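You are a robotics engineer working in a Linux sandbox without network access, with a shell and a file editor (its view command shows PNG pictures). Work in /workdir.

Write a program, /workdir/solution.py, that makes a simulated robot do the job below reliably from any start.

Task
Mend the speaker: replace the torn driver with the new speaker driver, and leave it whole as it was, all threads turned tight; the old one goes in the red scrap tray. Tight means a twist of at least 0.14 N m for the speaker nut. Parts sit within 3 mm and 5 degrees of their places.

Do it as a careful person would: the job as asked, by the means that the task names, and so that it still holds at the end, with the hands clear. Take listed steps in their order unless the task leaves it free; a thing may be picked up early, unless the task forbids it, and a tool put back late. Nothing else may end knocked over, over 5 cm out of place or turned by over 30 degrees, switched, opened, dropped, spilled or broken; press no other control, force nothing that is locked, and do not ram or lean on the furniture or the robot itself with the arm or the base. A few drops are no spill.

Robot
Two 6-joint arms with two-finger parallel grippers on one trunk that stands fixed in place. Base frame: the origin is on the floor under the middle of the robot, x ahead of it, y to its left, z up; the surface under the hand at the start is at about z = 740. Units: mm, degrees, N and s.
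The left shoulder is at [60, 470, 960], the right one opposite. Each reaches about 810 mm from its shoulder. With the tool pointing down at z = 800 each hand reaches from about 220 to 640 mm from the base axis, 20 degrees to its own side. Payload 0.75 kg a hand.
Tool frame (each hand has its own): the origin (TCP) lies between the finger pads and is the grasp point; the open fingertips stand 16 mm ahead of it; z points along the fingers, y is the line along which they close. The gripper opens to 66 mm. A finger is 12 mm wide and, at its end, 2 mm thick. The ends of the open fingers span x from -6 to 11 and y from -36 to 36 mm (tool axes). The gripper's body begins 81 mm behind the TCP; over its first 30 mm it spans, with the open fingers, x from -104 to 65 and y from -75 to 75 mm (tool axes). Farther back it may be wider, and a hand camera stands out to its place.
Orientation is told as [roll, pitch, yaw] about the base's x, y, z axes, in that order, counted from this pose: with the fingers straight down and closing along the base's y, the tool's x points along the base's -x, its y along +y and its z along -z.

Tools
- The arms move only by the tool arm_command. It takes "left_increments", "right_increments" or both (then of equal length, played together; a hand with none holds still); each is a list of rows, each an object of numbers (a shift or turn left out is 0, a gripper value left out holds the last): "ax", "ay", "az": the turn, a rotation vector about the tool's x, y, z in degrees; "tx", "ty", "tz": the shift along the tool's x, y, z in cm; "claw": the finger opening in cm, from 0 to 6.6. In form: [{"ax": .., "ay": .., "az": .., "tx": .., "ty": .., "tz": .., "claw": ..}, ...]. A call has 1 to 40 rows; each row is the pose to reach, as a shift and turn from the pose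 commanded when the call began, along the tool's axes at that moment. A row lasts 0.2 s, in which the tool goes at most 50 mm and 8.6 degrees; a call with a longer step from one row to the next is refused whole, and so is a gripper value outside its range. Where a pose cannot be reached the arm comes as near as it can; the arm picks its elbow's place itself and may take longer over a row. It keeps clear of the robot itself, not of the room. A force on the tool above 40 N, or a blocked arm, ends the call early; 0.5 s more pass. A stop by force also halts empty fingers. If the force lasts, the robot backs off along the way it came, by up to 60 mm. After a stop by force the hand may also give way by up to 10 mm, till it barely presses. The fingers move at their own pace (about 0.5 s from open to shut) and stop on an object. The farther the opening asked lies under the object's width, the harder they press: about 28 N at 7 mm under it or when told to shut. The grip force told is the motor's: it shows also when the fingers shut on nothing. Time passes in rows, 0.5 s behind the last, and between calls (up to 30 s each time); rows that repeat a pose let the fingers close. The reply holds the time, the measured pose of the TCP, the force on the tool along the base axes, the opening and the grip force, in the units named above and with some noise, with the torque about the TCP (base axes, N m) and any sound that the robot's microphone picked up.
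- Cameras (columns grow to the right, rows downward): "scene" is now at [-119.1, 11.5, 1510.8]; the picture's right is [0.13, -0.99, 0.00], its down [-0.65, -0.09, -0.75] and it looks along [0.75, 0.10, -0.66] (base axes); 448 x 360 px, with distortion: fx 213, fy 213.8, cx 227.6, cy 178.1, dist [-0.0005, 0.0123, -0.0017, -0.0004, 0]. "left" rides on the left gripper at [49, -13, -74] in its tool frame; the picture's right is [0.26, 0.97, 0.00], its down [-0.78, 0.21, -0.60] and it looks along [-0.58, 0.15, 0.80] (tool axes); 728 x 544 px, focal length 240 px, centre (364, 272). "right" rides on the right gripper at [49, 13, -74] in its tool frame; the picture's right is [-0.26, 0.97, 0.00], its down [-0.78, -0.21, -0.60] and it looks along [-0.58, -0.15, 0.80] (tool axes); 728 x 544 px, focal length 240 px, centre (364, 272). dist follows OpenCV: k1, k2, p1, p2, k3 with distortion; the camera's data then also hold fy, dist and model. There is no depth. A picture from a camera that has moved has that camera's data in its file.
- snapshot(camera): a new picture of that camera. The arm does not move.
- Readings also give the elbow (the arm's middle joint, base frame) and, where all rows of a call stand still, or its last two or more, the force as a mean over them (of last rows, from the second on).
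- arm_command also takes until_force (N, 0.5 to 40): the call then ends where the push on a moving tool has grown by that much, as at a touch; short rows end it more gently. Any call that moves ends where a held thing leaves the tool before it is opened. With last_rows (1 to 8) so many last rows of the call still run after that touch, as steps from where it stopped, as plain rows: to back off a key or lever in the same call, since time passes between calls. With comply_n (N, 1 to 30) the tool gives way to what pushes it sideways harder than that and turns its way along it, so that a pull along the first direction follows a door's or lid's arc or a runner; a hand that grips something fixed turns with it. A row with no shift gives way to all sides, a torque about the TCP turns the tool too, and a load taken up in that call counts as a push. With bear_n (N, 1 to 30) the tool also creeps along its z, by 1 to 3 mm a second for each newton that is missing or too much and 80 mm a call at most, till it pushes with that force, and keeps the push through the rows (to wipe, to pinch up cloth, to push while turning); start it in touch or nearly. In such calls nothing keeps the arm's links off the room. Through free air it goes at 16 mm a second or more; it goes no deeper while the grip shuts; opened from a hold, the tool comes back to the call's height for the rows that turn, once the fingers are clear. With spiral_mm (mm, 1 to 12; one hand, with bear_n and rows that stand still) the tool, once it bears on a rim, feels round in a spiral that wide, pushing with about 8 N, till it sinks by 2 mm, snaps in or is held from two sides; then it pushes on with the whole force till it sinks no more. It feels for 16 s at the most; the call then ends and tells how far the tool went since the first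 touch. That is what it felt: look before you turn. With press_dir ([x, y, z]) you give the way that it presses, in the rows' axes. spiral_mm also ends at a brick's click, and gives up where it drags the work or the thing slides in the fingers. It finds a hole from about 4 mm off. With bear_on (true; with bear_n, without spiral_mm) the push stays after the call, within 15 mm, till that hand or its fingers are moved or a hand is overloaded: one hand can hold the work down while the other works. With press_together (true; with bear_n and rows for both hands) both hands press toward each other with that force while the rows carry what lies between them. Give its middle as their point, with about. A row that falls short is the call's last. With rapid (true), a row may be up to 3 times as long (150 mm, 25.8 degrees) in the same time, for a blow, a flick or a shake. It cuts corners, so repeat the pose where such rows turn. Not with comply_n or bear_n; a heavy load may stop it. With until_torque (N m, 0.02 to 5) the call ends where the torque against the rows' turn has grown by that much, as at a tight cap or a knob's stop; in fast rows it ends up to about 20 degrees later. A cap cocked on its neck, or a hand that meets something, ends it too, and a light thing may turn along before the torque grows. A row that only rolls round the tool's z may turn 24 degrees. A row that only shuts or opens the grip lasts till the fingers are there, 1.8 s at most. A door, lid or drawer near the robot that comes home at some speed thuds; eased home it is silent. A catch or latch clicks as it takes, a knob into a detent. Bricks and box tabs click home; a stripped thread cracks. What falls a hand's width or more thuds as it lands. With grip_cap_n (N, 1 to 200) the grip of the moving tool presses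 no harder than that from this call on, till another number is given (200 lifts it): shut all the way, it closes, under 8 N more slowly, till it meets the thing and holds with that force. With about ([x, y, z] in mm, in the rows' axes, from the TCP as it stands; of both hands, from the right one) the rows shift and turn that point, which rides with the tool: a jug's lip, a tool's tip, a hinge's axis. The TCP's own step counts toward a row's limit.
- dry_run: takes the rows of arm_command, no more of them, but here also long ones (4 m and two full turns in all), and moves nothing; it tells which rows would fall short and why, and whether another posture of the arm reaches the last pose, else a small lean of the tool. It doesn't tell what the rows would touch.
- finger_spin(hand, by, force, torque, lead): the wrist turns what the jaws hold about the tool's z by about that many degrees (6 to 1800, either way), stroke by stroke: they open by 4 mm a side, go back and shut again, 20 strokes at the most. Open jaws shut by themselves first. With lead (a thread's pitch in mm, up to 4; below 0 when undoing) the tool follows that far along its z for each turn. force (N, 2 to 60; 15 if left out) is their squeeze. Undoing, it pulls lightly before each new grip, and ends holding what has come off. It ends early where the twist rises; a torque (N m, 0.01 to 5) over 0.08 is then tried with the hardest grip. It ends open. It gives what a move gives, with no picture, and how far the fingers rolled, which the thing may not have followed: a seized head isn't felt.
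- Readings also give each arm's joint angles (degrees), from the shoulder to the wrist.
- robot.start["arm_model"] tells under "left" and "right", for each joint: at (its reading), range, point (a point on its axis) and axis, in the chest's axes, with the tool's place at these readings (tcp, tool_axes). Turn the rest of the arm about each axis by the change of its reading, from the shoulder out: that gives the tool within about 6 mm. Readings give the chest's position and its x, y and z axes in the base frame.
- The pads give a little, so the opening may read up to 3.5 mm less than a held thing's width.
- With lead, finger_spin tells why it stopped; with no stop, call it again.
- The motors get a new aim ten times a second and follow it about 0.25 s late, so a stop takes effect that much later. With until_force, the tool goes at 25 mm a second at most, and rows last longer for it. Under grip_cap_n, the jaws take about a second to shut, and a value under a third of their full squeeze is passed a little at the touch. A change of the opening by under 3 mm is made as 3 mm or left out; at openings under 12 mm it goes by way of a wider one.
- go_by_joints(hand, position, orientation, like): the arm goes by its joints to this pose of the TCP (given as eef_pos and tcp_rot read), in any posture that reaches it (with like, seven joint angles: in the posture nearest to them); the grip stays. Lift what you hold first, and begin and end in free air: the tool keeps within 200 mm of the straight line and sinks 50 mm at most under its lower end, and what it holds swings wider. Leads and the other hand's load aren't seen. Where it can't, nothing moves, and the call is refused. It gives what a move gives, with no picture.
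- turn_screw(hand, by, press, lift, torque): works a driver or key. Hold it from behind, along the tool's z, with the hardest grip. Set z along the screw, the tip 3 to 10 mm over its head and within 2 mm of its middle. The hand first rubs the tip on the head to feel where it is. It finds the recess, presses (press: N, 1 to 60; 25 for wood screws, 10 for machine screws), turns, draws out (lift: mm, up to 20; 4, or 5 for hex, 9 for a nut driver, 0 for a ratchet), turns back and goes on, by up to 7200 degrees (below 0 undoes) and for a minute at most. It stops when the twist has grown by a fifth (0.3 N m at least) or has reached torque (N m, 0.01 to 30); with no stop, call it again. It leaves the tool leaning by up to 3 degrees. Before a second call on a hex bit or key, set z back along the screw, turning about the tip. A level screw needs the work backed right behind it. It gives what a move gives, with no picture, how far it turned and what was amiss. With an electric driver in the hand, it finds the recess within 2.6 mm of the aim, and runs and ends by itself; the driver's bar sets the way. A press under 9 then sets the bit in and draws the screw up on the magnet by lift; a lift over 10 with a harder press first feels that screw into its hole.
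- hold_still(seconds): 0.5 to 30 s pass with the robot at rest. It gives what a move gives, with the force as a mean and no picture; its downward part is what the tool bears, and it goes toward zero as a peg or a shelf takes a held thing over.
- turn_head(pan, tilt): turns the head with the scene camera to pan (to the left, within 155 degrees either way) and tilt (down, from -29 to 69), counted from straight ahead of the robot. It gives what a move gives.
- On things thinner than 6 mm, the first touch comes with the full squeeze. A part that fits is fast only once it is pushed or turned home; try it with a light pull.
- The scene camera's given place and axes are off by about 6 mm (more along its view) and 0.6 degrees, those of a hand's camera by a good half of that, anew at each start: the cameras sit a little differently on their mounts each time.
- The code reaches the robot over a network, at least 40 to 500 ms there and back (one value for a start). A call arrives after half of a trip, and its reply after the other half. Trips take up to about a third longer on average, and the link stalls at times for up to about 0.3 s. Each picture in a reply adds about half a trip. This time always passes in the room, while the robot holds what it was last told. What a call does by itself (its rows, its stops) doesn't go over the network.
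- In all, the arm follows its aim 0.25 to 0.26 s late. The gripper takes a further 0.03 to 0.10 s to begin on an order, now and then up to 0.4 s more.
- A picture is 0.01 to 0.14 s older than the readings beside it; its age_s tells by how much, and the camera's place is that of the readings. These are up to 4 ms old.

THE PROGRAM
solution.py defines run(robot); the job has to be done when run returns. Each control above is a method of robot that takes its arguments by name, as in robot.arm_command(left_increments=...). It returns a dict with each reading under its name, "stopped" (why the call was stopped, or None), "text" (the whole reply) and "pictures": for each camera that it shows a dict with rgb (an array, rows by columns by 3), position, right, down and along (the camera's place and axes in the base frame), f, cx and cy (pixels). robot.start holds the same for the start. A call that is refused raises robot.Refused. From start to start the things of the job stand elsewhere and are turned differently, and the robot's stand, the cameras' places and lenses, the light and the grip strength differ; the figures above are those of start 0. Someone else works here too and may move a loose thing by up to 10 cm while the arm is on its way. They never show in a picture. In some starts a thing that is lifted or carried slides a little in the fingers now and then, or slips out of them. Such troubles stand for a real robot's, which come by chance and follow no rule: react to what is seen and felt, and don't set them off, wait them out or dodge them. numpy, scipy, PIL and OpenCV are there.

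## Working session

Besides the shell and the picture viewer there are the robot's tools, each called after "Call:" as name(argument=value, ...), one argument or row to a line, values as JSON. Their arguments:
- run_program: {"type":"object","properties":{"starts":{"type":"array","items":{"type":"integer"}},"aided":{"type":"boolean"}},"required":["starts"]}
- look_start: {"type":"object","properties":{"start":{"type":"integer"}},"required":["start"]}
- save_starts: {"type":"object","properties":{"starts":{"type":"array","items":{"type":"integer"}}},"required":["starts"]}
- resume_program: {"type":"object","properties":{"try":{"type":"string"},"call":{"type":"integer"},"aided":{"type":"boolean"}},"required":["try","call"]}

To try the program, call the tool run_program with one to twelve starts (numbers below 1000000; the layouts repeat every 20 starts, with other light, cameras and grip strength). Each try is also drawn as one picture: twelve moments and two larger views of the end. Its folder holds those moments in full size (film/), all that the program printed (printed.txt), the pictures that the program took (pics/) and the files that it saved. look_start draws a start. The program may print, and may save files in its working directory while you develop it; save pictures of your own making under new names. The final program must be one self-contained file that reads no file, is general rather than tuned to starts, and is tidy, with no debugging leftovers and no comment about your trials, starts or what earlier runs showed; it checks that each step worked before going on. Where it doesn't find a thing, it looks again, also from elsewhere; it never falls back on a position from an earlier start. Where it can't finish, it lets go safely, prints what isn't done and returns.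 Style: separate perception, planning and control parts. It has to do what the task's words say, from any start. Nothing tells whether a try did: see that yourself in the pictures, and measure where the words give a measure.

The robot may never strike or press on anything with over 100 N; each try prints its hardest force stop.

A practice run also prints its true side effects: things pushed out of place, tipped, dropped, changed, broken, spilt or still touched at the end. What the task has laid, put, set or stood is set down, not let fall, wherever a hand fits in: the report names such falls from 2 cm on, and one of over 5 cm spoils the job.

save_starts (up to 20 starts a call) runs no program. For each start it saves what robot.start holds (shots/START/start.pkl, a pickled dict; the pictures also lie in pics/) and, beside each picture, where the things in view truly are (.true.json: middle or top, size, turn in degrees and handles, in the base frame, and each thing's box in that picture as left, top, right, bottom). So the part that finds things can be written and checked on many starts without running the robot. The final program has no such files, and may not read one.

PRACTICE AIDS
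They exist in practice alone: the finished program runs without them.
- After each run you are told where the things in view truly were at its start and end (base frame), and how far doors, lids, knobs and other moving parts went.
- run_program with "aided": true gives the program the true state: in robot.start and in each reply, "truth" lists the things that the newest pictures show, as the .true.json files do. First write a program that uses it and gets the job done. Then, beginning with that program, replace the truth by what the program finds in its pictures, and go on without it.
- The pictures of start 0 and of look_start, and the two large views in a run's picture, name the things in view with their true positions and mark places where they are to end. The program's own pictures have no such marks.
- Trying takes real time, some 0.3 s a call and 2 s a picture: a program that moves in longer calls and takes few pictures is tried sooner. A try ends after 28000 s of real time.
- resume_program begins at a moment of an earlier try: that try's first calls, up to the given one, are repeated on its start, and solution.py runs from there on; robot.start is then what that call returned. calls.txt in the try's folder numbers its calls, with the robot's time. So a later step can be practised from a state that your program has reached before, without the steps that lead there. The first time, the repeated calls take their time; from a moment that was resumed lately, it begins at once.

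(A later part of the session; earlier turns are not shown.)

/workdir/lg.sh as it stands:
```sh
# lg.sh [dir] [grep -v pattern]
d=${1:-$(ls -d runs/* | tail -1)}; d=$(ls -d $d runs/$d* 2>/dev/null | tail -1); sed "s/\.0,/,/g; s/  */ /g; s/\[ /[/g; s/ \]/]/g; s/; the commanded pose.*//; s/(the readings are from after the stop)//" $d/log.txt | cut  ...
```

```bash
cd /workdir && cat sl.sh cl.sh && grep -n "TROUBLE\|WRING" runs/038_*/log.txt | cut -c1-220
```

```text
# short log
sh lg.sh $1 | grep -v '^ [lr] #' | grep -v '^ at \|^ settle\|proud\|XERR' | grep -v '^SEE.*share=\(0\.[789]\|1\).*surprise [0-9]$\|^SEE.*share=\(0\.[6789]\|1\).*held \[-\?[01]\.[0-9]* -\?0\.[0-9]* -\?[01]\.' | cut -c1-${2:-190}
# cl.sh run 'from regex' 'to regex' [width]
d=$(ls -d runs/$1* | tail -1)
sed -n "/$2/,/$3/p" $d/log.txt | sed "s/\.0\([ ,>]\)/\1/g; s/  */ /g; s/\[ /[/g; s/ \]/]/g; s/ t=[0-9.]*//; s/<body/<b/; s/<clamp/<c/; s/{'rapid': True}/R/; s/{'until_torque': \([0-9.]*\)}/UT\1/; s/{'rapid': True, 'until_torque': \([0-9.]*\)}/RUT\1/; s/(the readings are from after the stop)//" | grep -v '^ at \|^ settle' | cut -c1-${4:-250}
runs/038_start120/log.txt:350:TROUBLE the torn driver slipped out of the fingers 
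runs/038_start120/log.txt:468:TROUBLE the clamp plate slipped out of the fingers 
runs/038_start120/log.txt:681:WRING 0.092 [0.08 0.1  0.14 0.14 0.14 0.2  0.17 0.14 0.12 0.19 0.15 0.13 0.08] 0.168
runs/038_start120/log.txt:700:WRING 0.092 [0.08 0.13 0.18 0.21 0.24 0.23] 0.224
runs/038_start120/log.txt:719:WRING 0.092 [-0.05  0.11  0.14  0.24  0.25  0.18] 0.221
runs/038_start120/log.txt:782:WRING 0.092 [0.08 0.08 0.02 0.08 0.13 0.12 0.1  0.08 0.12 0.12 0.16 0.14 0.1  0.16 0.17 0.21] 0.18
runs/038_start120/log.txt:809:WRING 0.092 [0.17 0.22 0.21 0.16 0.09 0.07 0.11 0.22 0.24 0.24] 0.231
runs/038_start120/log.txt:822:WRING 0.092 [0.24 0.21 0.29] 0.245
runs/038_start121/log.txt:287:TROUBLE the clamp plate slipped out of the fingers 
runs/038_start121/log.txt:382:TROUBLE the clamp plate has been moved 
runs/038_start121/log.txt:666:WRING 0.116 [ 0.03  0.03  0.07  0.02  0.07 -0.01 -0.08  0.04  0.12  0.12  0.13  0.08  0.14  0.14  0.07  0.09  0.05 -0.03 -0.02  0.11] 0.123
runs/038_start121/log.txt:705:WRING 0.116 [ 0.11  0.03 -0.03  0.1   0.18  0.17  0.08  0.14  0.14  0.07 -0.03 -0.03  0.05  0.11  0.14  0.2 ] 0.152
runs/038_start121/log.txt:755:TROUBLE the fingers did not hold the nut 
runs/038_start121/log.txt:800:WRING 0.116 [0.15 0.16 0.21 0.17 0.14 0.13 0.08 0.   0.09 0.13 0.22 0.2 ] 0.185
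runs/038_start121/log.txt:831:WRING 0.116 [ 0.17  0.14  0.14  0.07  0.06  0.03 -0.03  0.08  0.16  0.17  0.17  0.16] 0.168
runs/038_start121/log.txt:878:WRING 0.116 [-0.04  0.03 -0.01  0.04  0.01 -0.02  0.03 -0.02] 0.022
runs/038_start121/log.txt:933:WRING 0.116 [-0.04  0.04 -0.02  0.04  0.03  0.04  0.08  0.09  0.07  0.01  0.05  0.1   0.09  0.14  0.14  0.13  0.13  0.13  0.1   0.19  0.21  0.15  0.06  0.11] 0.183
runs/038_start121/log.txt:964:WRING 0.116 [ 0.25  0.22  0.16  0.07  0.1   0.04 -0.04  0.08  0.19  0.17  0.21  0.17] 0.206
runs/038_start121/log.txt:995:WRING 0.116 [ 0.25  0.21  0.19  0.14  0.07  0.03 -0.07  0.05  0.11  0.14  0.13 -0.06] 0.22
runs/038_start122/log.txt:115:TROUBLE the left hand was stopped 
runs/038_start122/log.txt:121:TROUBLE the left hand was stopped 
runs/038_start122/log.txt:127:TROUBLE the left hand was stopped 
runs/038_start122/log.txt:141:TROUBLE the speaker was not where it had been 
runs/038_start122/log.txt:193:TROUBLE the speaker was not found 
runs/038_start122/log.txt:236:TROUBLE the speaker was not found 
runs/038_start122/log.txt:279:TROUBLE the speaker was not found 
runs/038_start122/log.txt:322:TROUBLE the speaker was not found 
runs/038_start122/log.txt:365:TROUBLE the speaker was not found 
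runs/038_start122/log.txt:408:TROUBLE the speaker was not found 
runs/038_start122/log.txt:451:TROUBLE the speaker was not found 
runs/038_start123/log.txt:650:WRING 0.06 [ 0.04  0.1   0.07  0.04  0.05 -0.01  0.03  0.13  0.16  0.21  0.2   0.16  0.2   0.18  0.05  0.12  0.01  0.09  0.17] 0.188
runs/038_start123/log.txt:681:WRING 0.06 [0.17 0.23 0.24 0.16 0.15 0.09 0.04 0.06 0.13 0.22 0.22 0.26] 0.231
runs/038_start123/log.txt:764:WRING 0.06 [ 0.02  0.07  0.04  0.03 -0.04  0.02  0.1   0.08  0.07  0.04  0.06  0.05  0.07  0.02  0.07  0.15  0.07  0.15  0.1   0.16  0.08  0.14  0.15  0.17  0.2   0.22  0.27] 0.229
runs/038_start123/log.txt:779:WRING 0.06 [0.2  0.18 0.24 0.26] 0.225
runs/038_start123/log.txt:790:TROUBLE the grille has been moved 
runs/038_start123/log.txt:793:TROUBLE the grille is out of reach 
runs/038_start124/log.txt:648:WRING 0.084 [ 0.08  0.08  0.06  0.08  0.08  0.02  0.1   0.08  0.09  0.21  0.25  0.12  0.14  0.11  0.16  0.06 -0.02  0.06  0.19  0.22] 0.194
runs/038_start124/log.txt:679:WRING 0.084 [0.17 0.22 0.18 0.12 0.11 0.1  0.08 0.03 0.1  0.17 0.19 0.23] 0.197
runs/038_start124/log.txt:764:WRING 0.084 [0.03 0.07 0.02 0.02 0.04 0.06 0.05 0.05 0.04 0.05 0.07 0.05 0.04 0.07 0.05 0.07 0.13 0.12 0.06 0.05 0.03 0.15 0.14 0.19 0.17 0.19 0.2  0.18] 0.193
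runs/038_start124/log.txt:777:WRING 0.084 [0.23 0.26 0.25] 0.243
runs/038_start126/log.txt:200:TROUBLE the nut slipped out of the fingers 
runs/038_start126/log.txt:443:TROUBLE the nut is out of reach 
runs/038_start126/log.txt:457:TROUBLE the left hand has come down on something 
runs/038_start126/log.txt:460:TROUBLE the nut is out of reach 
runs/038_start126/log.txt:474:TROUBLE the left hand has come down on something 
runs/038_start126/log.txt:477:TROUBLE the nut is out of reach 
runs/038_start126/log.txt:743:WRING 0.069 [ 0.03  0.02  0.06  0.07  0.04  0.01  0.07  0.1   0.12  0.16  0.21  0.14  0.06 -0.03  0.   -0.02  0.09  0.24  0.17] 0.174
runs/038_start126/log.txt:774:WRING 0.069 [0.2  0.22 0.23 0.16 0.07 0.06 0.02 0.04 0.21 0.17 0.2  0.17] 0.218
runs/038_start126/log.txt:815:WRING 0.069 [ 0.02 -0.02 -0.02 -0.04  0.09  0.18  0.2   0.16  0.2   0.06  0.1  -0.   -0.03  0.13  0.15  0.1   0.19] 0.185
runs/038_start126/log.txt:888:WRING 0.069 [ 0.03  0.05  0.08  0.06  0.05 -0.    0.08  0.07  0.09  0.07  0.11  0.12  0.11  0.12  0.15  0.16  0.17  0.15  0.13  0.14  0.15] 0.159
runs/038_start126/log.txt:915:WRING 0.069 [0.01 0.05 0.17 0.15 0.12 0.22 0.21 0.21 0.23 0.26] 0.23
runs/038_start126/log.txt:928:WRING 0.069 [0.22 0.25 0.2 ] 0.227
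runs/038_start129/log.txt:192:TROUBLE the nut slipped out of the fingers 
runs/038_start129/log.txt:336:TROUBLE the torn driver slipped out of the fingers 
runs/038_start129/log.txt:683:WRING 0.067 [0.1  0.1  0.1  0.07 0.16 0.25 0.18 0.19 0.18 0.08 0.1  0.05 0.12] 0.206
runs/038_start129/log.txt:714:WRING 0.067 [0.12 0.22 0.15 0.21 0.11 0.06 0.07 0.07 0.08 0.2  0.23 0.25] 0.226
runs/038_start129/log.txt:779:WRING 0.067 [0.04 0.01 0.05 0.07 0.09 0.11 0.15 0.09 0.15 0.17 0.14 0.15 0.15 0.18 0.19 0.27] 0.211
runs/038_start129/log.txt:798:WRING 0.067 [0.11 0.24 0.24 0.21] 0.231
runs/038_start131/log.txt:392:TROUBLE the clamp plate does not keep its place 
runs/038_start131/log.txt:638:WRING 0.075 [0.02 0.01 0.08 0.05 0.06 0.09 0.1  0.06 0.02 0.19 0.22 0.25] 0.221
runs/038_start131/log.txt:644:TROUBLE a nut did not grow tight 
runs/038_start131/log.txt:717:WRING 0.075 [ 0.2   0.15  0.22  0.19  0.18  0.13  0.09 -0.01  0.07  0.17  0.25  0.21] 0.211
runs/038_start131/log.txt:796:WRING 0.075 [0.01 0.03 0.05 0.   0.   0.09 0.01 0.09 0.05 0.07 0.09 0.06 0.07 0.14 0.1  0.14 0.14 0.16 0.18 0.21 0.18 0.19 0.2  0.22 0.21] 0.209
runs/038_start131/log.txt:819:WRING 0.075 [0.21 0.16 0.08 0.01 0.06 0.22 0.3  0.28] 0.266
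runs/038_start132/log.txt:505:TROUBLE the nut was not where it had been 
runs/038_start132/log.txt:629:WRING 0.088 [-0.01  0.07  0.07  0.04  0.12  0.12  0.2   0.11 -0.03 -0.02  0.15  0.17  0.14  0.19  0.25  0.19] 0.212
runs/038_start132/log.txt:669:TROUBLE the fingers did not hold the nut 
runs/038_start132/log.txt:716:WRING 0.088 [0.15 0.22 0.15 0.13 0.06 0.04 0.01 0.03 0.06 0.13 0.28 0.24] 0.219
runs/038_start132/log.txt:789:WRING 0.088 [ 0.   -0.02  0.01  0.04  0.03  0.07  0.05  0.09  0.07  0.1   0.13  0.12  0.13  0.14  0.2   0.18  0.06  0.21  0.11  0.22  0.22] 0.184
runs/038_start132/log.txt:808:WRING 0.088 [0.21 0.13 0.1  0.28 0.28 0.23] 0.264
runs/038_start135/log.txt:460:TROUBLE the nut slipped out of the fingers 
runs/038_start135/log.txt:682:WRING 0.077 [ 0.03  0.06  0.03  0.05  0.01  0.04  0.08  0.07  0.13  0.03  0.05  0.13  0.05  0.07 -0.05  0.06  0.13  0.04  0.11] 0.092
runs/038_start135/log.txt:713:WRING 0.077 [ 0.23  0.16  0.11  0.06  0.11  0.07  0.01 -0.04  0.05  0.16  0.18  0.15] 0.166
runs/038_start135/log.txt:759:TROUBLE the fingers did not hold the nut 
runs/038_start135/log.txt:811:TROUBLE the fingers did not hold the nut 
runs/038_start135/log.txt:866:WRING 0.077 [0.07 0.02 0.09 0.16 0.21 0.2  0.19 0.16 0.12 0.11 0.06 0.03 0.1  0.18 0.24] 0.2
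runs/038_start135/log.txt:902:TROUBLE the fingers did not hold the nut 
runs/038_start135/log.txt:953:WRING 0.077 [0.21 0.22 0.17 0.16 0.13 0.11 0.02 0.11 0.2  0.24 0.18 0.16] 0.205
runs/038_start135/log.txt:1030:WRING 0.077 [0.06 0.05 0.02 0.04 0.08 0.04 0.08 0.04 0.05 0.08 0.1  0.13 0.1  0.16 0.13 0.22 0.18 0.2  0.19 0.2  0.23 0.18] 0.206
runs/038_start135/log.txt:1061:WRING 0.077 [ 0.16  0.12  0.1   0.07  0.05  0.09  0.23  0.21  0.15  0.17  0.1  -0.06] 0.197
runs/038_start138/log.txt:659:WRING 0.096 [ 0.05 -0.01  0.02  0.06 -0.03  0.06  0.09  0.14  0.19  0.16  0.19  0.16  0.12  0.07  0.09  0.04 -0.02  0.08] 0.182
runs/038_start138/log.txt:672:WRING 0.096 [0.2  0.25 0.22] 0.226
runs/038_start138/log.txt:731:WRING 0.096 [0.05 0.09 0.06 0.1  0.14 0.05 0.12 0.1  0.14 0.14 0.14 0.07 0.17 0.17 0.23] 0.192
runs/038_start138/log.txt:748:WRING 0.096 [0.21 0.19 0.22 0.24 0.26] 0.243
runs/038_start139/log.txt:648:WRING 0.091 [ 0.07  0.09 -0.    0.1   0.16  0.15  0.21  0.19  0.2   0.12  0.11  0.05  0.06  0.05  0.14  0.18] 0.2
runs/038_start139/log.txt:681:WRING 0.091 [0.09 0.15 0.19 0.14 0.15 0.11 0.06 0.08 0.07 0.09 0.14 0.18 0.26] 0.195
runs/038_start139/log.txt:726:WRING 0.091 [-0.01  0.02  0.04  0.03 -0.    0.05  0.08 -0.02] 0.043
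runs/038_start139/log.txt:769:WRING 0.091 [ 0.02  0.04  0.07 -0.03  0.06  0.07  0.08  0.13  0.11  0.12  0.15  0.14  0.17  0.14  0.18  0.13  0.18  0.14] 0.164
runs/038_start139/log.txt:775:TROUBLE a nut did not grow tight 
runs/038_start139/log.txt:844:WRING 0.091 [0.05 0.03 0.15 0.16 0.17 0.2  0.24 0.21 0.22] 0.221
runs/038_start139/log.txt:875:WRING 0.091 [0.21 0.2  0.15 0.09 0.08 0.05 0.03 0.05 0.18 0.22 0.18 0.2 ] 0.203
```

```bash
cd /workdir && sed -n 715,757p runs/038_start135/log.txt | sed "s/\.0\([ ,>]\)/\1/g; s/  */ /g; s/\[ /[/g; s/ \]/]/g; s/ t=[0-9.]*//; s/<body/<b/; s/<clamp/<c/; s/{'rapid': True}/R/" | grep -v proud | cut -c1-260; echo; sed -n 95,118p runs/038_start122/log.txt | sed "s/\.0\([ ,>]\)/\1/g; s/  */ /g; s/\[ /[/g; s/ \]/]/g; s/ t=[0-9.]*//" | cut -c1-260
```

```text
 l #461 n=18 p=[351.5 166.5 839.6] q6=136 lag=[-0.2 -0. -0. 0.2 -0.1 -1.] F=[-0.2 0.5 -0.2] T=[-0.01 0.05 -0.01] w=43.4 g=0.1 R <b 336 89 789 y-102 t0> <c 337 89 816 y-102 t0> <nut 351 157 826 y-87 t0>
 XERR [-1. -0.8 0.1]
 l #462 n=2 p=[351.2 166.3 839.6] q6=136 lag=[-0.2 0. -0.1 0.2 -0. -1.] F=[-1.4 1.2 -0.8] T=[-0.04 -0.01 0.] w=20.8 g=32.9 <b 337 89 790 y-102 t0> <c 338 89 816 y-102 t1> <nut 352 157 826 y-87 t1>
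 l #463 n=32 p=[352. 166.4 839.5] q6=133 lag=[0. 0. 0. 0. 0. 0.] F=[0.8 -1.3 -0.1] T=[0.03 0.15 -0.3] w=20.8 g=32.6 {'until_torque': 0.09} stopped in row 3 (left hand): the torque grew by the amount asked <b 337 89 789 y-102 t0> <c 338 89 816 y-102 t0> <nut 35
 l #464 n=6 p=[352.2 166.3 839.4] q6=130 lag=[-0. 0.4 0.1 0.1 0.2 -1.5] F=[-1.2 1. 2.9] T=[-0.07 -0.05 0.13] w=20.5 g=33.1 <b 337 89 789 y-102 t0> <c 338 89 816 y-102 t0> <nut 352 157 826 y-87 t0>
 l #465 n=6 p=[352.4 166.6 839.5] q6=126 lag=[-0. 0.4 0.1 0.1 0.1 -1.2] F=[-1.5 1.2 1.8] T=[-0.03 -0.1 0.07] w=20.5 g=32.7 <b 337 89 789 y-102 t0> <c 338 89 816 y-102 t0> <nut 352 157 826 y-87 t0>
 l #466 n=6 p=[352.9 167.2 839.4] q6=122 lag=[-0. 0.4 0.2 0.2 -0. -1.7] F=[-1.9 1. 0.9] T=[-0.03 -0.06 0.15] w=20.1 g=33.4 <b 337 89 789 y-102 t0> <c 338 89 816 y-102 t0> <nut 352 157 826 y-87 t0>
 l #467 n=6 p=[353.8 167.7 839.1] q6=118 lag=[0.1 0.4 0.2 -0.1 0.1 -1.3] F=[0.7 -1.7 5.5] T=[0.11 0.09 0.21] w=20.1 g=33.2 <b 337 89 789 y-102 t0> <c 338 89 816 y-102 t0> <nut 352 157 826 y-87 t0>
 l #468 n=6 p=[354.2 168.1 839.2] q6=115 lag=[0.1 0.4 0. -0.2 0.2 -1.6] F=[0.3 0.3 2.5] T=[-0.03 -0.06 0.28] w=20.5 g=32.5 <b 337 89 789 y-102 t0> <c 338 89 816 y-102 t0> <nut 352 157 826 y-87 t0>
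 l #469 n=6 p=[354.9 168.5 839.2] q6=112 lag=[0.1 0.4 0.2 -0.1 0.1 -1.6] F=[-0.9 -0.4 4.] T=[-0.03 0.01 0.24] w=20.5 g=33.1 <b 337 89 789 y-102 t0> <c 338 89 816 y-102 t0> <nut 352 157 826 y-88 t0>
 l #470 n=6 p=[355.5 168.8 839.2] q6=108 lag=[0.1 0.4 0.1 -0.1 0.3 -1.5] F=[-0.1 0.6 3.1] T=[-0.1 -0.04 0.24] w=20.5 g=32.7 <b 337 89 789 y-102 t0> <c 338 89 816 y-102 t0> <nut 352 157 826 y-88 t0>
 l #471 n=6 p=[355.9 169.1 839.4] q6=104 lag=[0.1 0.5 0. -0.1 0.3 -1.1] F=[-0.5 0.9 2.7] T=[-0.04 -0.01 0.06] w=20.5 g=33.1 <b 337 89 789 y-102 t0> <c 337 89 816 y-102 t0> <nut 352 157 826 y-88 t0>
 l #472 n=6 p=[356.5 169.2 839.4] q6=101 lag=[0. 0.5 -0. 0.1 0.4 -1.5] F=[0.6 -0.6 2.8] T=[-0.05 -0.07 0.14] w=20.1 g=33.3 <b 337 89 789 y-102 t1> <c 337 89 816 y-102 t0> <nut 351 157 826 y-88 t0>
 l #473 n=6 p=[357.3 169.5 839.3] q6=97 lag=[0.1 0.5 0.1 0. 0.3 -1.5] F=[0.4 -0.7 3.7] T=[0.05 0.02 0.15] w=20.1 g=33.4 <b 337 89 789 y-102 t1> <c 337 89 816 y-102 t1> <nut 351 157 826 y-88 t1>
 l #474 n=6 p=[357.7 169.6 839.5] q6=94 lag=[0.1 0.5 -0.1 -0.1 0.4 -1.5] F=[-0.3 -0.4 3.3] T=[0.01 0.03 0.19] w=20.1 g=32.6 <b 336 89 789 y-102 t1> <c 337 89 816 y-102 t1> <nut 351 157 826 y-88 t1>
 l #475 n=6 p=[358.1 169.7 839.5] q6=90 lag=[0.1 0.6 -0.1 -0.1 0.5 -1.2] F=[-1.2 0.6 1.5] T=[-0.04 -0.07 0.19] w=19.8 g=33.1 <b 336 89 789 y-102 t1> <c 336 89 816 y-102 t1> <nut 350 157 826 y-88 t1>
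 l #476 n=6 p=[359. 169.8 839.7] q6=86 lag=[0.1 0.5 0.1 0. 0.3 -0.9] F=[-0.4 0.9 3.] T=[-0.09 -0.02 -0.02] w=18.9 g=32.9 <b 336 89 789 y-102 t1> <c 336 89 816 y-102 t1> <nut 350 157 826 y-88 t1>
 l #477 n=2 p=[358.8 169.5 839.7] q6=86 lag=[-0. 0. -0. -0.1 0. -0.3] F=[1.9 -1.4 0.1] T=[0.03 0.07 -0.05] w=38.1 g=0 <b 337 89 789 y-102 t0> <c 338 89 816 y-102 t0> <nut 352 157 826 y-88 t0>
 l #478 n=4 p=[357.2 171.3 860.9] q6=86 lag=[0. -0.8 -0.8 -0.2 0.5 -0.5] F=[0.1 -0.2 -3.8] T=[-0.04 -0.04 0.] w=38.1 g=0 <b 337 89 789 y-102 t0> <c 338 89 816 y-102 t0> <nut 352 157 826 y-88 t0>
 l #479 n=18 p=[340.2 101.9 899.8] q6=-2 lag=[0.3 0.4 -0.6 0.1 0.3 -1.] F=[-3.8 4.9 -0.9] T=[-0.08 0. 0.05] w=66 g=0 <b 337 89 789 y-102 t0> <c 338 89 816 y-102 t0> <nut 352 157 826 y-88 t0>
SEE 78 l speaker n=154 share=0.92 shape 0 step [-2.5 -5.7 0.7 0.2 0.3 1.8] surprise 4
 at [338.7 93.7 750.] 78.2 off [1.4 -0.1 0.5 -4.7 -0.6 2.2] err [1.7 4.7] 0.2
 l #481 n=23 p=[354.7 164.7 868.1] q6=122 lag=[-0.2 -0.8 0.3 0. -0.1 0.1] F=[3.8 -3.6 -1.3] T=[0.03 0.01 -0.09] w=66 g=0 <b 337 89 789 y-102 t0> <c 338 89 816 y-102 t0> <nut 352 157 826 y-88 t0> <nut 322 20 826 y151 t0>
SEE 79 l speaker n=78 share=0.90 shape 0 step [-0.7 -2.9 0.3 -0.1 -0.3 -0.1] surprise 14
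 at [338.4 91.6 750.] 78.6 off [1.4 0.1 0.5 -4.7 -0.5 2.7] err [1.4 2.6] 0.6
SEE 80 l nut n=28 share=0.86 part [3.9 0.3 -6.3 -8.2 -9.3 -0.2]
 l #483 n=2 p=[347.3 142.4 889.3] q6=125 lag=[0.3 0.4 -0.4 -0.1 0. 0.] F=[-4.7 4.3 0.] T=[-0.07 -0.01 -0.07] w=66 g=0 <b 337 89 789 y-102 t0> <c 338 89 816 y-102 t0> <nut 352 157 826 y-88 t0>
SEE 81 l speaker n=106 share=0.93 shape 0 step [0.1 0.2 -1.1 0.2 -0.1 -0.1] surprise 1
 at [338.5 91.3 750.] 78.6 off [1.4 0. 0.5 -4.6 -0.5 2.7] err [1.5 2.3] 0.6

 settle [1.4 -0.5 1. -0.2 -0.2 0.1]
 l #65 n=19 p=[352.9 91.8 861.9] q6=125 lag=[0. -0. -0.2 -0. 0. -0.1] F=[0.3 -1. -1.5] T=[0.08 0.04 0.02] w=65.8 g=0 <body 355 89 789 y-90 t0> <grille 355 89 817 y-90 t0>
 settle [0.5 -0.8 1.1 -0.1 -0.2 -0.1]
 l #66 n=5 p=[354.5 89.8 841.6] q6=123 lag=[0.3 0.8 0.3 -0.1 -0. -0.] F=[1. -0.5 2.6] T=[0.04 0.06 -0.01] w=65.8 g=0 <body 355 89 789 y-90 t0> <grille 355 89 817 y-90 t0>
 ASTRIDE [1. -1.2 1.4 -0.4 -0.2 -0.1] [-1.6 1. 0.8]
 l #67 n=24 p=[355.3 90.1 821.6] q6=121 lag=[0. -0.1 0.2 0.1 0.3 0.1] F=[2.1 -2.3 -1.6] T=[0.01 0.03 -0.07] w=65.8 g=0.1 <body 355 90 789 y-90 t0> <grille 355 90 817 y-90 t0>
 settle [-1.8 0.9 -0.4 0.2 0.4 0.]
 l #68 n=2 p=[353.8 89.8 821.5] q6=122 lag=[-0.2 -0. 0.1 0.4 -0.3 -0.5] F=[-0.2 -0.4 0.] T=[-0.34 0.14 -0.2] w=55.1 g=32.8 <body 355 90 789 y-90 t0> <grille 355 90 817 y-90 t0>
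 l #69 n=2 p=[353.8 89.8 821.5] q6=121 lag=[-0.2 -0.7 -0.4 0.4 -0.4 -0.3] F=[0.8 -0.7 -4.9] T=[0.36 -0.15 0.12] w=55.1 g=32.9 <body 355 90 789 y-90 t0> <grille 355 90 817 y-90 t0>
 r #70 n=3 p=[352. 38.1 775.9] q6=-137 lag=[0.1 2.7 1.5 -0.5 -1.4 -0.3] F=[-4.5 -4.9 19.5] T=[0.41 -0.31 -0.4] w=55.7 g=33.5 <body 355 90 789 y-90 t0> <grille 355 90 817 y-90 t0>
 l #71 n=2 p=[353.8 89.8 821.5] q6=121 lag=[-0.1 -1. -0.5 0.3 -0.6 -0.2] F=[-0.9 -0.3 -10.1] T=[-0.19 -0.04 0.01] w=55.1 g=33.1 <body 355 90 789 y-90 t0> <grille 355 90 817 y-90 t0>
 l #72 n=2 p=[354.5 89.6 824.] q6=122 lag=[-0.1 -1. -0.5 0.5 -0.9 -0.4] F=[-1.2 2.6 -3.7] T=[0.1 0.11 0.07] w=55.1 g=32.9 heard: pop <body 355 90 789 y-90 t0> <grille 356 89 820 y-90 t0>
 l #73 n=27 p=[353.6 90.3 872.8] q6=126 lag=[0. -0.2 -0.1 -0. -0.2 0.] F=[1.1 -1.2 -1.7] T=[0.07 0.06 0.01] w=55.3 g=33 <body 355 90 789 y-90 t0> <grille 355 89 841 y-90 t3>
 r #74 n=3 p=[352.2 37.9 776.2] q6=-137 lag=[0.2 0.4 0.1 0.6 0.1 -0.6] F=[-2.4 -4.2 3.5] T=[0.07 -0.19 -0.06] w=55.7 g=33.6 <body 355 90 789 y-90 t0> <grille 355 89 841 y-90 t3>
 r #75 n=2 p=[352.6 37.8 776.2] q6=-137 lag=[0.2 0.5 0.1 0.8 0.4 -0.8] F=[-1.2 -1.4 1.4] T=[0.03 0.01 0.05] w=65.8 g=0.1 <body 355 90 789 y-90 t0> <grille 355 90 841 y-90 t3>
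 r #76 n=13 p=[354.4 -68.5 866.5] q6=-135 lag=[0.1 -0.7 0.3 -0.2 -0.4 0.6] F=[3.3 4.6 -3.7] T=[-0.08 -0.07 -0.06] w=65.8 g=0.1 <body 355 90 789 y-90 t0> <grille 355 90 841 y-90 t3>
 r #77 n=24 p=[337.3 -470.8 998.] q6=-9 lag=[0.7 -0.3 -1. -1.4 0.5 1.3] F=[-0.2 0.2 -2.6] T=[0.05 -0.07 0.08] w=65.8 g=0.1 <body 355 90 789 y-90 t0> <grille 355 90 841 y-90 t3>
 l #78 n=15 p=[471.6 218.8 823.3] q6=96 lag=[1. 4. 1.2 -1.4 -1.8 -0.9] F=[-9. 8.7 35.9] T=[-0.06 1.13 -0.03] w=56.2 g=32.8 <body 425 129 779 y-89 t102> <grille 470 214 798 y-87 t17>
SEE 18 l grille n=61 share=0.77 held [-0.9 3.9 22.4 -5.4 12.3 -3.]
 l #80 n=11 p=[473.9 212.8 816.] q6=115 lag=[0. 0. 0. 0. 0. 0.] F=[-1.8 0.6 4.4] T=[0.05 0.02 0.01] w=61.2 g=32.7 stopped in row 11 (left hand): the force on the tool passed its limit at 40 N (the readings are from after the stop) <body 424 129 779 y-89 t102> 
TROUBLE the left hand was stopped 
 l #81 n=2 p=[474.1 212.7 817.5] q6=115 lag=[0.1 -0.1 0.1 -0.2 -0.5 0.1] F=[-3.3 1.7 4.6] T=[-0.07 0. 0.01] w=60.2 g=33.1 <body 424 129 779 y-89 t102> <grille 474 212 796 y-88 t18>
 l #82 n=3 p=[473. 214.1 844.3] q6=117 lag=[0.1 -1.2 -0.3 0.2 -0.1 0.3] F=[0.7 -0.1 -3.4] T=[-0.05 -0.08 -0.03] w=58.3 g=32.9 <body 418 128 778 y-89 t90> <grille 473 214 821 y-89 t17>
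 l #83 n=9 p=[469.6 221.6 830.3] q6=116 lag=[1.1 2.3 1.1 -0.2 -0.6 -0.1] F=[1.7 -0.5 3.2] T=[0.01 0.21 0.05] w=58.4 g=32.8 <body 423 128 779 y-89 t99> <grille 470 222 806 y-91 t14>
```

```bash
cd /workdir && sed -n 440,490p runs/038_start126/log.txt | sed "s/\.0\([ ,>]\)/\1/g; s/  */ /g; s/\[ /[/g; s/ \]/]/g; s/ t=[0-9.]*//" | cut -c1-240; grep -h ASTRIDE runs/038_*/log.txt | head -60
```

```text
 at [348.2 81.7 750.] 91 off [0.9 0.6 -0.7 -2.2 -0.8 -1.7] err [4.2 -3.3] -0.0
SEE 62 l clamp plate n=136 share=0.97 part [0. -0. -0.1 -0.5 -0.1 -0.]
==== STEP 11 screwing the first nut on call 293 real 1112 cpu 56
TROUBLE the nut is out of reach 
 l #294 n=2 p=[347.9 84.7 858.3] q6=146 lag=[0.1 0.1 -0.2 0.1 -0.1 -0.1] F=[-1.3 2.5 -0.6] T=[0.07 0.03 -0.04] w=65.9 g=0 <body 344 85 789 y-89 t0> <clamp 345 85 815 y-89 t0> <nut 223 -21 756 y-72 t0>
 l #295 n=3 p=[346.3 86.4 885.3] q6=146 lag=[0.1 -1. -0.4 -0. -0.1 -0.1] F=[0.3 0.1 -2.6] T=[-0.04 -0.06 -0.04] w=65.9 g=0.1 <body 344 85 789 y-89 t0> <clamp 345 85 815 y-89 t0> <nut 223 -21 756 y-72 t0>
 l #296 n=34 p=[348.4 109.8 913.3] q6=-36 lag=[-0.2 -0.7 0.2 -0.1 0.1 -0.1] F=[4.6 -6.3 -1.8] T=[0.09 0.01 0.05] w=65.9 g=0.1 <body 344 85 789 y-89 t0> <clamp 345 85 815 y-89 t0> <nut 223 -21 756 y-72 t0>
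SEE 63 l speaker n=141 share=0.99 shape 0 step [2.1 3.1 0.2 0.2 -0.2 0.1] surprise 5
 at [349.3 83. 750.] 91 off [0.9 0.6 -0.8 -1.9 -0.8 -1.8] err [5.3 -2.] 0.0
 l #298 n=3 p=[347.9 82.5 861.] q6=-34 lag=[0.3 0.9 -0.9 -0. 0. 0.6] F=[-3.6 5.9 0.6] T=[0.07 0.06 -0.06] w=65.9 g=0 <body 344 85 789 y-89 t0> <clamp 345 85 815 y-89 t0> <nut 247 150 756 y-106 t0>
SEE 64 l speaker n=137 share=0.86 shape 0 step [-0.3 -0. 0.3 -0.1 -0. -0.] surprise 1
 at [348.9 83.3 750.] 90.9 off [0.9 0.6 -0.7 -1.9 -0.8 -1.9] err [4.9 -1.7] -0.1
 l #300 n=19 p=[349.2 80.1 863.2] q6=-34 lag=[0.1 0. 0. -0.1 0.1 0.1] F=[-0.8 1.9 -2.1] T=[0.1 -0.02 0.] w=65.9 g=0 <body 344 85 789 y-89 t0> <clamp 345 85 815 y-89 t0> <nut 247 150 756 y-106 t0>
 settle [-0.3 0.2 -0.2 0.1 -0. 0.]
 l #301 n=5 p=[351.3 78.4 844.1] q6=-34 lag=[0.3 0.8 0.7 0. -0.2 0.3] F=[1.1 0. 1.7] T=[-0.01 0.06 -0.05] w=65.9 g=0.1 <body 344 85 789 y-89 t0> <clamp 345 85 815 y-89 t0> <nut 247 150 756 y-106 t0>
 ASTRIDE [2.4 -1.9 3.1 -0.3 -0.5 -0.] [1.9 -2.4 3.1]
 l #302 n=30 p=[353.5 74.9 812.9] q6=-34 lag=[0. 1.2 0.9 0. -0.5 0.1] F=[0.6 -1.9 12.] T=[0.18 0.56 -0.08] w=65.9 g=0.3 <body 344 85 789 y-89 t0> <clamp 345 85 815 y-89 t0> <nut 247 150 756 y-106 t0>
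TROUBLE the left hand has come down on something 
 l #303 n=2 p=[353.4 74.8 814.] q6=-34 lag=[-0. 0. 0.2 -0. -0.4 0.1] F=[-2.2 4.9 0.1] T=[-0.04 -0.08 0.02] w=65.9 g=0 <body 344 85 789 y-89 t0> <clamp 345 85 815 y-89 t0> <nut 247 150 756 y-106 t0>
 l #304 n=3 p=[353.8 75.6 844.] q6=-34 lag=[0. -0.8 -0.2 0.2 0. 0.1] F=[0.2 -0.4 -3.5] T=[-0.05 -0.03 -0.04] w=65.9 g=0.1 <body 344 85 789 y-89 t0> <clamp 345 85 815 y-89 t0> <nut 247 150 756 y-106 t0>
TROUBLE the nut is out of reach 
 l #305 n=2 p=[353.8 76.1 844.4] q6=-34 lag=[0. 0.1 -0. 0.1 -0.1 -0.] F=[-2. 1.7 -0.6] T=[-0.03 -0.06 -0.04] w=65.9 g=0.1 <body 344 85 789 y-89 t0> <clamp 345 85 815 y-89 t0> <nut 247 150 756 y-106 t0>
 l #306 n=3 p=[353.7 77. 873.3] q6=-34 lag=[0.1 -0.9 -0.2 0.1 0. 0.] F=[0.5 0.8 -4.] T=[-0.07 -0.08 -0.02] w=65.9 g=0.1 <body 344 85 789 y-89 t0> <clamp 345 85 815 y-89 t0> <nut 247 150 756 y-106 t0>
 l #307 n=3 p=[349.4 107.1 915.] q6=-36 lag=[-0.5 -1. 1. 0.3 -0. -0.3] F=[4.6 -5.1 -0.3] T=[-0.08 -0.03 0.06] w=65.9 g=0 <body 344 85 789 y-89 t0> <clamp 345 85 815 y-89 t0> <nut 247 150 756 y-106 t0>
SEE 65 l speaker n=142 share=1.00 shape 0 step [0.2 0.6 0.6 0. -0.1 0.] surprise 0
 at [348.9 83.6 750.] 91 off [0.9 0.6 -0.7 -1.9 -0.8 -1.9] err [4.9 -1.4] -0.0
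 l #309 n=3 p=[347. 82.4 861.2] q6=-34 lag=[0.2 0.8 -0.7 0.3 -0.2 0.4] F=[-3.1 5.5 0.5] T=[0.01 0.06 -0.08] w=65.9 g=0.1 <body 344 85 789 y-89 t0> <clamp 345 85 815 y-89 t0> <nut 247 150 756 y-106 t0>
SEE 66 l speaker n=137 share=0.91 shape 0 step [-0.1 -0.5 0.1 -0.1 -0.1 -0.] surprise 1
 at [348.6 83.6 750.] 90.9 off [0.9 0.6 -0.7 -1.8 -0.8 -2.] err [4.6 -1.4] -0.1
 l #311 n=19 p=[348.1 81.3 861.5] q6=-34 lag=[-0. -0.1 -0.1 0.1 -0.1 -0.] F=[-0.3 -0.7 -0.5] T=[0.1 0.02 0.01] w=65.9 g=0.1 <body 344 85 789 y-89 t0> <clamp 345 85 815 y-89 t0> <nut 247 150 756 y-106 t0>
 settle [0.5 -0.7 1.5 -0.3 -0.1 0.]
 l #312 n=5 p=[349.7 78.5 843.] q6=-34 lag=[-0.1 0.7 0.7 0.3 -0.3 -0.] F=[0.2 -0.8 2.1] T=[0.07 0.1 0.05] w=65.9 g=0.1 <body 344 85 789 y-89 t0> <clamp 345 85 815 y-89 t0> <nut 247 150 756 y-106 t0>
 ASTRIDE [1.1 -2. 2. -0.2 -0.3 -0.1] [2.1 -1.1 2.]
 l #313 n=30 p=[352.9 76.2 812.8] q6=-34 lag=[0.1 1.4 0.4 -0.1 -0.1 0.1] F=[1.1 -0.1 12.3] T=[0.28 0.47 -0.06] w=65.9 g=0.5 <body 344 85 789 y-89 t0> <clamp 345 85 815 y-89 t0> <nut 247 150 756 y-106 t0>
TROUBLE the left hand has come down on something 
 l #314 n=2 p=[353.1 76.2 813.] q6=-34 lag=[0. -0. 0. 0. -0. 0.] F=[0.7 -0.2 1.5] T=[0.08 0.15 -0.03] w=65.9 g=0.4 <body 344 85 789 y-89 t0> <clamp 345 85 815 y-89 t0> <nut 247 150 756 y-106 t0>
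 l #315 n=3 p=[352. 78.3 841.8] q6=-34 lag=[0. -0.5 -1. 0.1 0.6 -0.] F=[-0.6 0.2 -3.2] T=[-0.07 -0.05 -0.06] w=65.9 g=0.1 <body 344 85 789 y-89 t0> <clamp 345 85 815 y-89 t0> <nut 247 150 756 y-106 t0>
TROUBLE the nut is out of reach 
 l #316 n=2 p=[352.4 78.5 842.2] q6=-34 lag=[0. 0.1 -0. 0.1 0. -0.] F=[-1.2 1.4 -1.1] T=[-0.08 0. -0.05] w=65.9 g=0.1 <body 344 85 789 y-89 t0> <clamp 345 85 815 y-89 t0> <nut 247 150 756 y-106 t0>
 l #317 n=3 p=[352.1 78.9 872.9] q6=-34 lag=[0. -0.5 -0.5 0. 0.4 -0.] F=[-0.3 0.1 -3.2] T=[-0.04 -0.08 -0.04] w=65.9 g=0 <body 344 85 789 y-89 t0> <clamp 345 85 815 y-89 t0> <nut 247 150 756 y-106 t0>
 l #318 n=3 p=[349.4 108.1 916.7] q6=-36 lag=[-0.3 -0.6 0.7 -0.1 0.3 -0.3] F=[3.5 -4.4 -1.7] T=[-0.04 -0.03 0.06] w=65.9 g=0.1 <body 344 85 789 y-89 t0> <clamp 345 85 815 y-89 t0> <nut 247 150 756 y-106 t0>
SEE 67 l speaker n=142 share=0.99 shape 0 step [-0. 0.2 0.4 0. -0. 0.] surprise 0
 at [348.5 83.6 750.] 90.9 off [0.9 0.6 -0.7 -1.8 -0.8 -2.] err [4.5 -1.4] -0.1
 l #320 n=3 p=[349.1 80.1 864.5] q6=-34 lag=[0.3 0.8 -0. -0.2 -0.3 0.3] F=[-3.1 4.3 0.9] T=[0.05 0.06 -0.06] w=65.9 g=0 <body 344 85 789 y-89 t0> <clamp 345 85 815 y-89 t0> <nut 247 150 756 y-106 t0>
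SEE 68 l speaker n=134 share=0.88 shape 0 step [-0.3 -0.5 -0.1 -0.1 0. 0.] surprise 1
 at [348.3 83.5 750.] 90.9 off [0.9 0.6 -0.7 -1.8 -0.8 -2.1] err [4.3 -1.5] -0.1
 l #322 n=19 p=[349.7 79. 865.2] q6=-34 lag=[0. 0.1 0.3 0.1 -0. -0.1] F=[2.5 -3.7 -0.8] T=[0.06 0.01 -0.01] w=65.9 g=0.1 <body 344 85 789 y-89 t0> <clamp 345 85 815 y-89 t0> <nut 247 150 756 y-106 t0>
 settle [-1.4 1.5 -2.2 0.3 0.3 -0.1]
 l #323 n=19 p=[348.5 79.9 863.9] q6=-34 lag=[0. 0. 0.2 -0.1 -0.1 0.4] F=[1.2 -0.3 -0.1] T=[-0.02 -0.05 0.03] w=65.9 g=0 <body 344 85 789 y-89 t0> <clamp 345 85 815 y-89 t0> <nut 247 150 756 y-106 t0>
 settle [-0.1 0.6 -0.9 0.1 -0. 0.3]
 l #324 n=5 p=[349.4 80. 842.9] q6=-33 lag=[0. 1. 0.2 -0. -0. 0.2] F=[0.5 -1. 2.1] T=[0.05 0.08 -0.05] w=65.9 g=0.2 <body 344 85 789 y-89 t0> <clamp 345 85 815 y-89 t0> <nut 247 150 756 y-106 t0>
    ASTRIDE [-0.6 -0.1 -0.1 -0.2  0.   0.2] [ 0.4  0.4 -0.1]
    ASTRIDE [ 0.7 -0.7 -0.3 -0.1 -0.2  0.2] [-0.5  0.7 -0.5]
    ASTRIDE [ 1.6 -0.7  1.5 -0.1 -0.4 -0.3] [-0.7  1.6  1.4]
    ASTRIDE [ 2.1 -0.  -0.3 -0.  -0.2  0.1] [-0.3 -2.1 -0.3]
    ASTRIDE [ 1.3 -0.3 -0.2 -0.1  0.   0.1] [ 0.7 -1.1 -0.2]
    ASTRIDE [-0.1 -0.3 -0.9 -0.  -0.1  0. ] [ 0.  -0.1 -1. ]
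    ASTRIDE [ 1.1 -0.5  0.1  0.1 -0.2 -0.1] [1.1 0.5 0.1]
    ASTRIDE [ 0.3 -0.2  1.6  0.2  0.1  0.1] [ 0.2 -0.3  1.6]
    ASTRIDE [ 0.7  0.5 -0.6  0.3 -0.   0.1] [-0.8 -0.2 -0.6]
    ASTRIDE [ 1.  -1.2  1.4 -0.4 -0.2 -0.1] [-1.6  1.   0.8]
    ASTRIDE [-0.5 -0.  -0.   0.2  0.5 -0.1] [ 0.2  0.5 -0. ]
    ASTRIDE [ 0.6 -0.7  1.1 -0.1 -0.2 -0. ] [-1.   0.7  0.7]
    ASTRIDE [ 0.5 -0.9  1.3 -0.2 -0.1  0. ] [ 0.8 -0.6  1.3]
    ASTRIDE [ 0.   1.3  0.1 -0.1  0.3  0.6] [ 1.3 -0.   0.1]
    ASTRIDE [ 0.6 -1.1  0.4 -0.1  0.1  0.1] [ 1.1 -0.6  0.4]
    ASTRIDE [ 0.8 -1.   0.8 -0.2 -0.3  0.1] [ 0.4 -1.2  0.8]
    ASTRIDE [ 0.5 -0.8 -0.   0.2  0.1 -0.1] [-0.7  0.5 -0.3]
    ASTRIDE [0.3 0.1 0.3 0.  0.1 0. ] [0.1 0.3 0.3]
    ASTRIDE [ 1.  -0.6  0.  -0.  -0.1 -0.2] [ 0.7 -1.   0. ]
    ASTRIDE [ 0.7  0.3  0.3  0.1 -0.1 -0.1] [-0.7 -0.3  0.3]
    ASTRIDE [-0.3 -1.4  0.1 -0.3  0.2  0.2] [-1.3 -0.3 -0.4]
    ASTRIDE [ 2.4 -1.9  3.1 -0.3 -0.5 -0. ] [ 1.9 -2.4  3.1]
    ASTRIDE [ 1.1 -2.   2.  -0.2 -0.3 -0.1] [ 2.1 -1.1  2. ]
    ASTRIDE [ 1.  -0.5  1.9 -0.2 -0.3  0.1] [ 0.5 -1.   1.9]
    ASTRIDE [ 1.8 -0.9  1.1 -0.2 -0.3 -0. ] [-0.9  1.8  1.1]
    ASTRIDE [ 1.3  0.3 -0.8  0.2  0.   0.2] [-0.3 -1.3 -0.8]
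    ASTRIDE [ 0.8 -1.6  0.7 -0.3 -0.1  0.1] [ 1.5 -1.1  0.7]
    ASTRIDE [ 0.4 -0.6 -0.1  0.1 -0.1 -0.1] [-0.5  0.4 -0.3]
    ASTRIDE [ 0.6 -0.2  0.3 -0.  -0.1 -0.1] [0.6 0.2 0.3]
    ASTRIDE [ 0.8 -1.1  0.7  0.  -0.1 -0.1] [ 1.1 -0.7  0.7]
    ASTRIDE [ 1.7 -0.6  1.2 -0.1 -0.3  0.5] [ 1.4 -1.1  1.2]
    ASTRIDE [-0.1 -1.1  1.  -0.2 -0.  -0.5] [-1.4 -0.1  0.5]
    ASTRIDE [ 1.9 -2.5 -0.1 -0.1 -0.3  0.3] [ 2.7 -1.7 -0.1]
    ASTRIDE [ 1.5 -1.2  2.5 -0.2 -0.2  0.2] [-1.2  1.5  2.5]
    ASTRIDE [ 1.1 -1.6  1.5 -0.2 -0.2  0.3] [ 1.5 -1.3  1.5]
    ASTRIDE [ 0.5 -1.7 -0.3 -0.3 -0.   0. ] [ 1.7 -0.4 -0.3]
    ASTRIDE [ 0.9 -0.9  0.1  0.1  0.1  0. ] [-0.9  0.9 -0.3]
    ASTRIDE [ 1.5 -1.3  1.5 -0.5 -0.5 -0. ] [-1.4  1.5  1.4]
    ASTRIDE [ 0.3 -0.9  0.7 -0.3 -0.1  0.2] [ 0.9 -0.4  0.7]
    ASTRIDE [ 1.6 -0.1 -0.2  0.  -0.3  0.2] [ 0.8 -1.4 -0.2]
    ASTRIDE [ 1.6 -1.  -0.3 -0.2 -0.2 -0.2] [-0.8  1.7 -0.7]
    ASTRIDE [-0.9 -0.   0.8  0.1  0.1 -0.1] [-0.  -0.9  0.8]
    ASTRIDE [ 0.1 -1.5  0.7 -0.1  0.1 -0.1] [ 1.4 -0.5  0.6]
    ASTRIDE [ 0.4 -1.   1.2 -0.3 -0.1  0.1] [ 1.  -0.4  1.2]
    ASTRIDE [ 1.1 -0.7  0.1 -0.1  0.   0. ] [ 1.3 -0.2  0. ]
    ASTRIDE [ 1.6 -1.   1.5 -0.  -0.2 -0.1] [-1.5  1.6  1. ]
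    ASTRIDE [ 1.6 -1.2  2.4 -0.3 -0.4 -0.1] [-1.2  1.6  2.3]
    ASTRIDE [ 2.3 -3.4  2.2 -0.3 -0.3  0. ] [ 3.6 -1.9  2.2]
    ASTRIDE [ 0.8 -1.8  0.9 -0.4 -0.2  0.1] [1.9 0.3 0.9]
    ASTRIDE [-0.6 -0.1 -0.2  0.   0.3  0.2] [-0.  -0.6 -0.3]
    ASTRIDE [ 0.8 -1.8  1.1 -0.3 -0.1  0.1] [ 1.8 -0.7  1.1]
    ASTRIDE [ 1.  -1.3  0.6 -0.2 -0.1 -0.4] [-1.3  1.   0.6]
    ASTRIDE [ 1.2 -1.1  1.5 -0.  -0.1 -0.1] [ 1.  -1.2  1.5]
```

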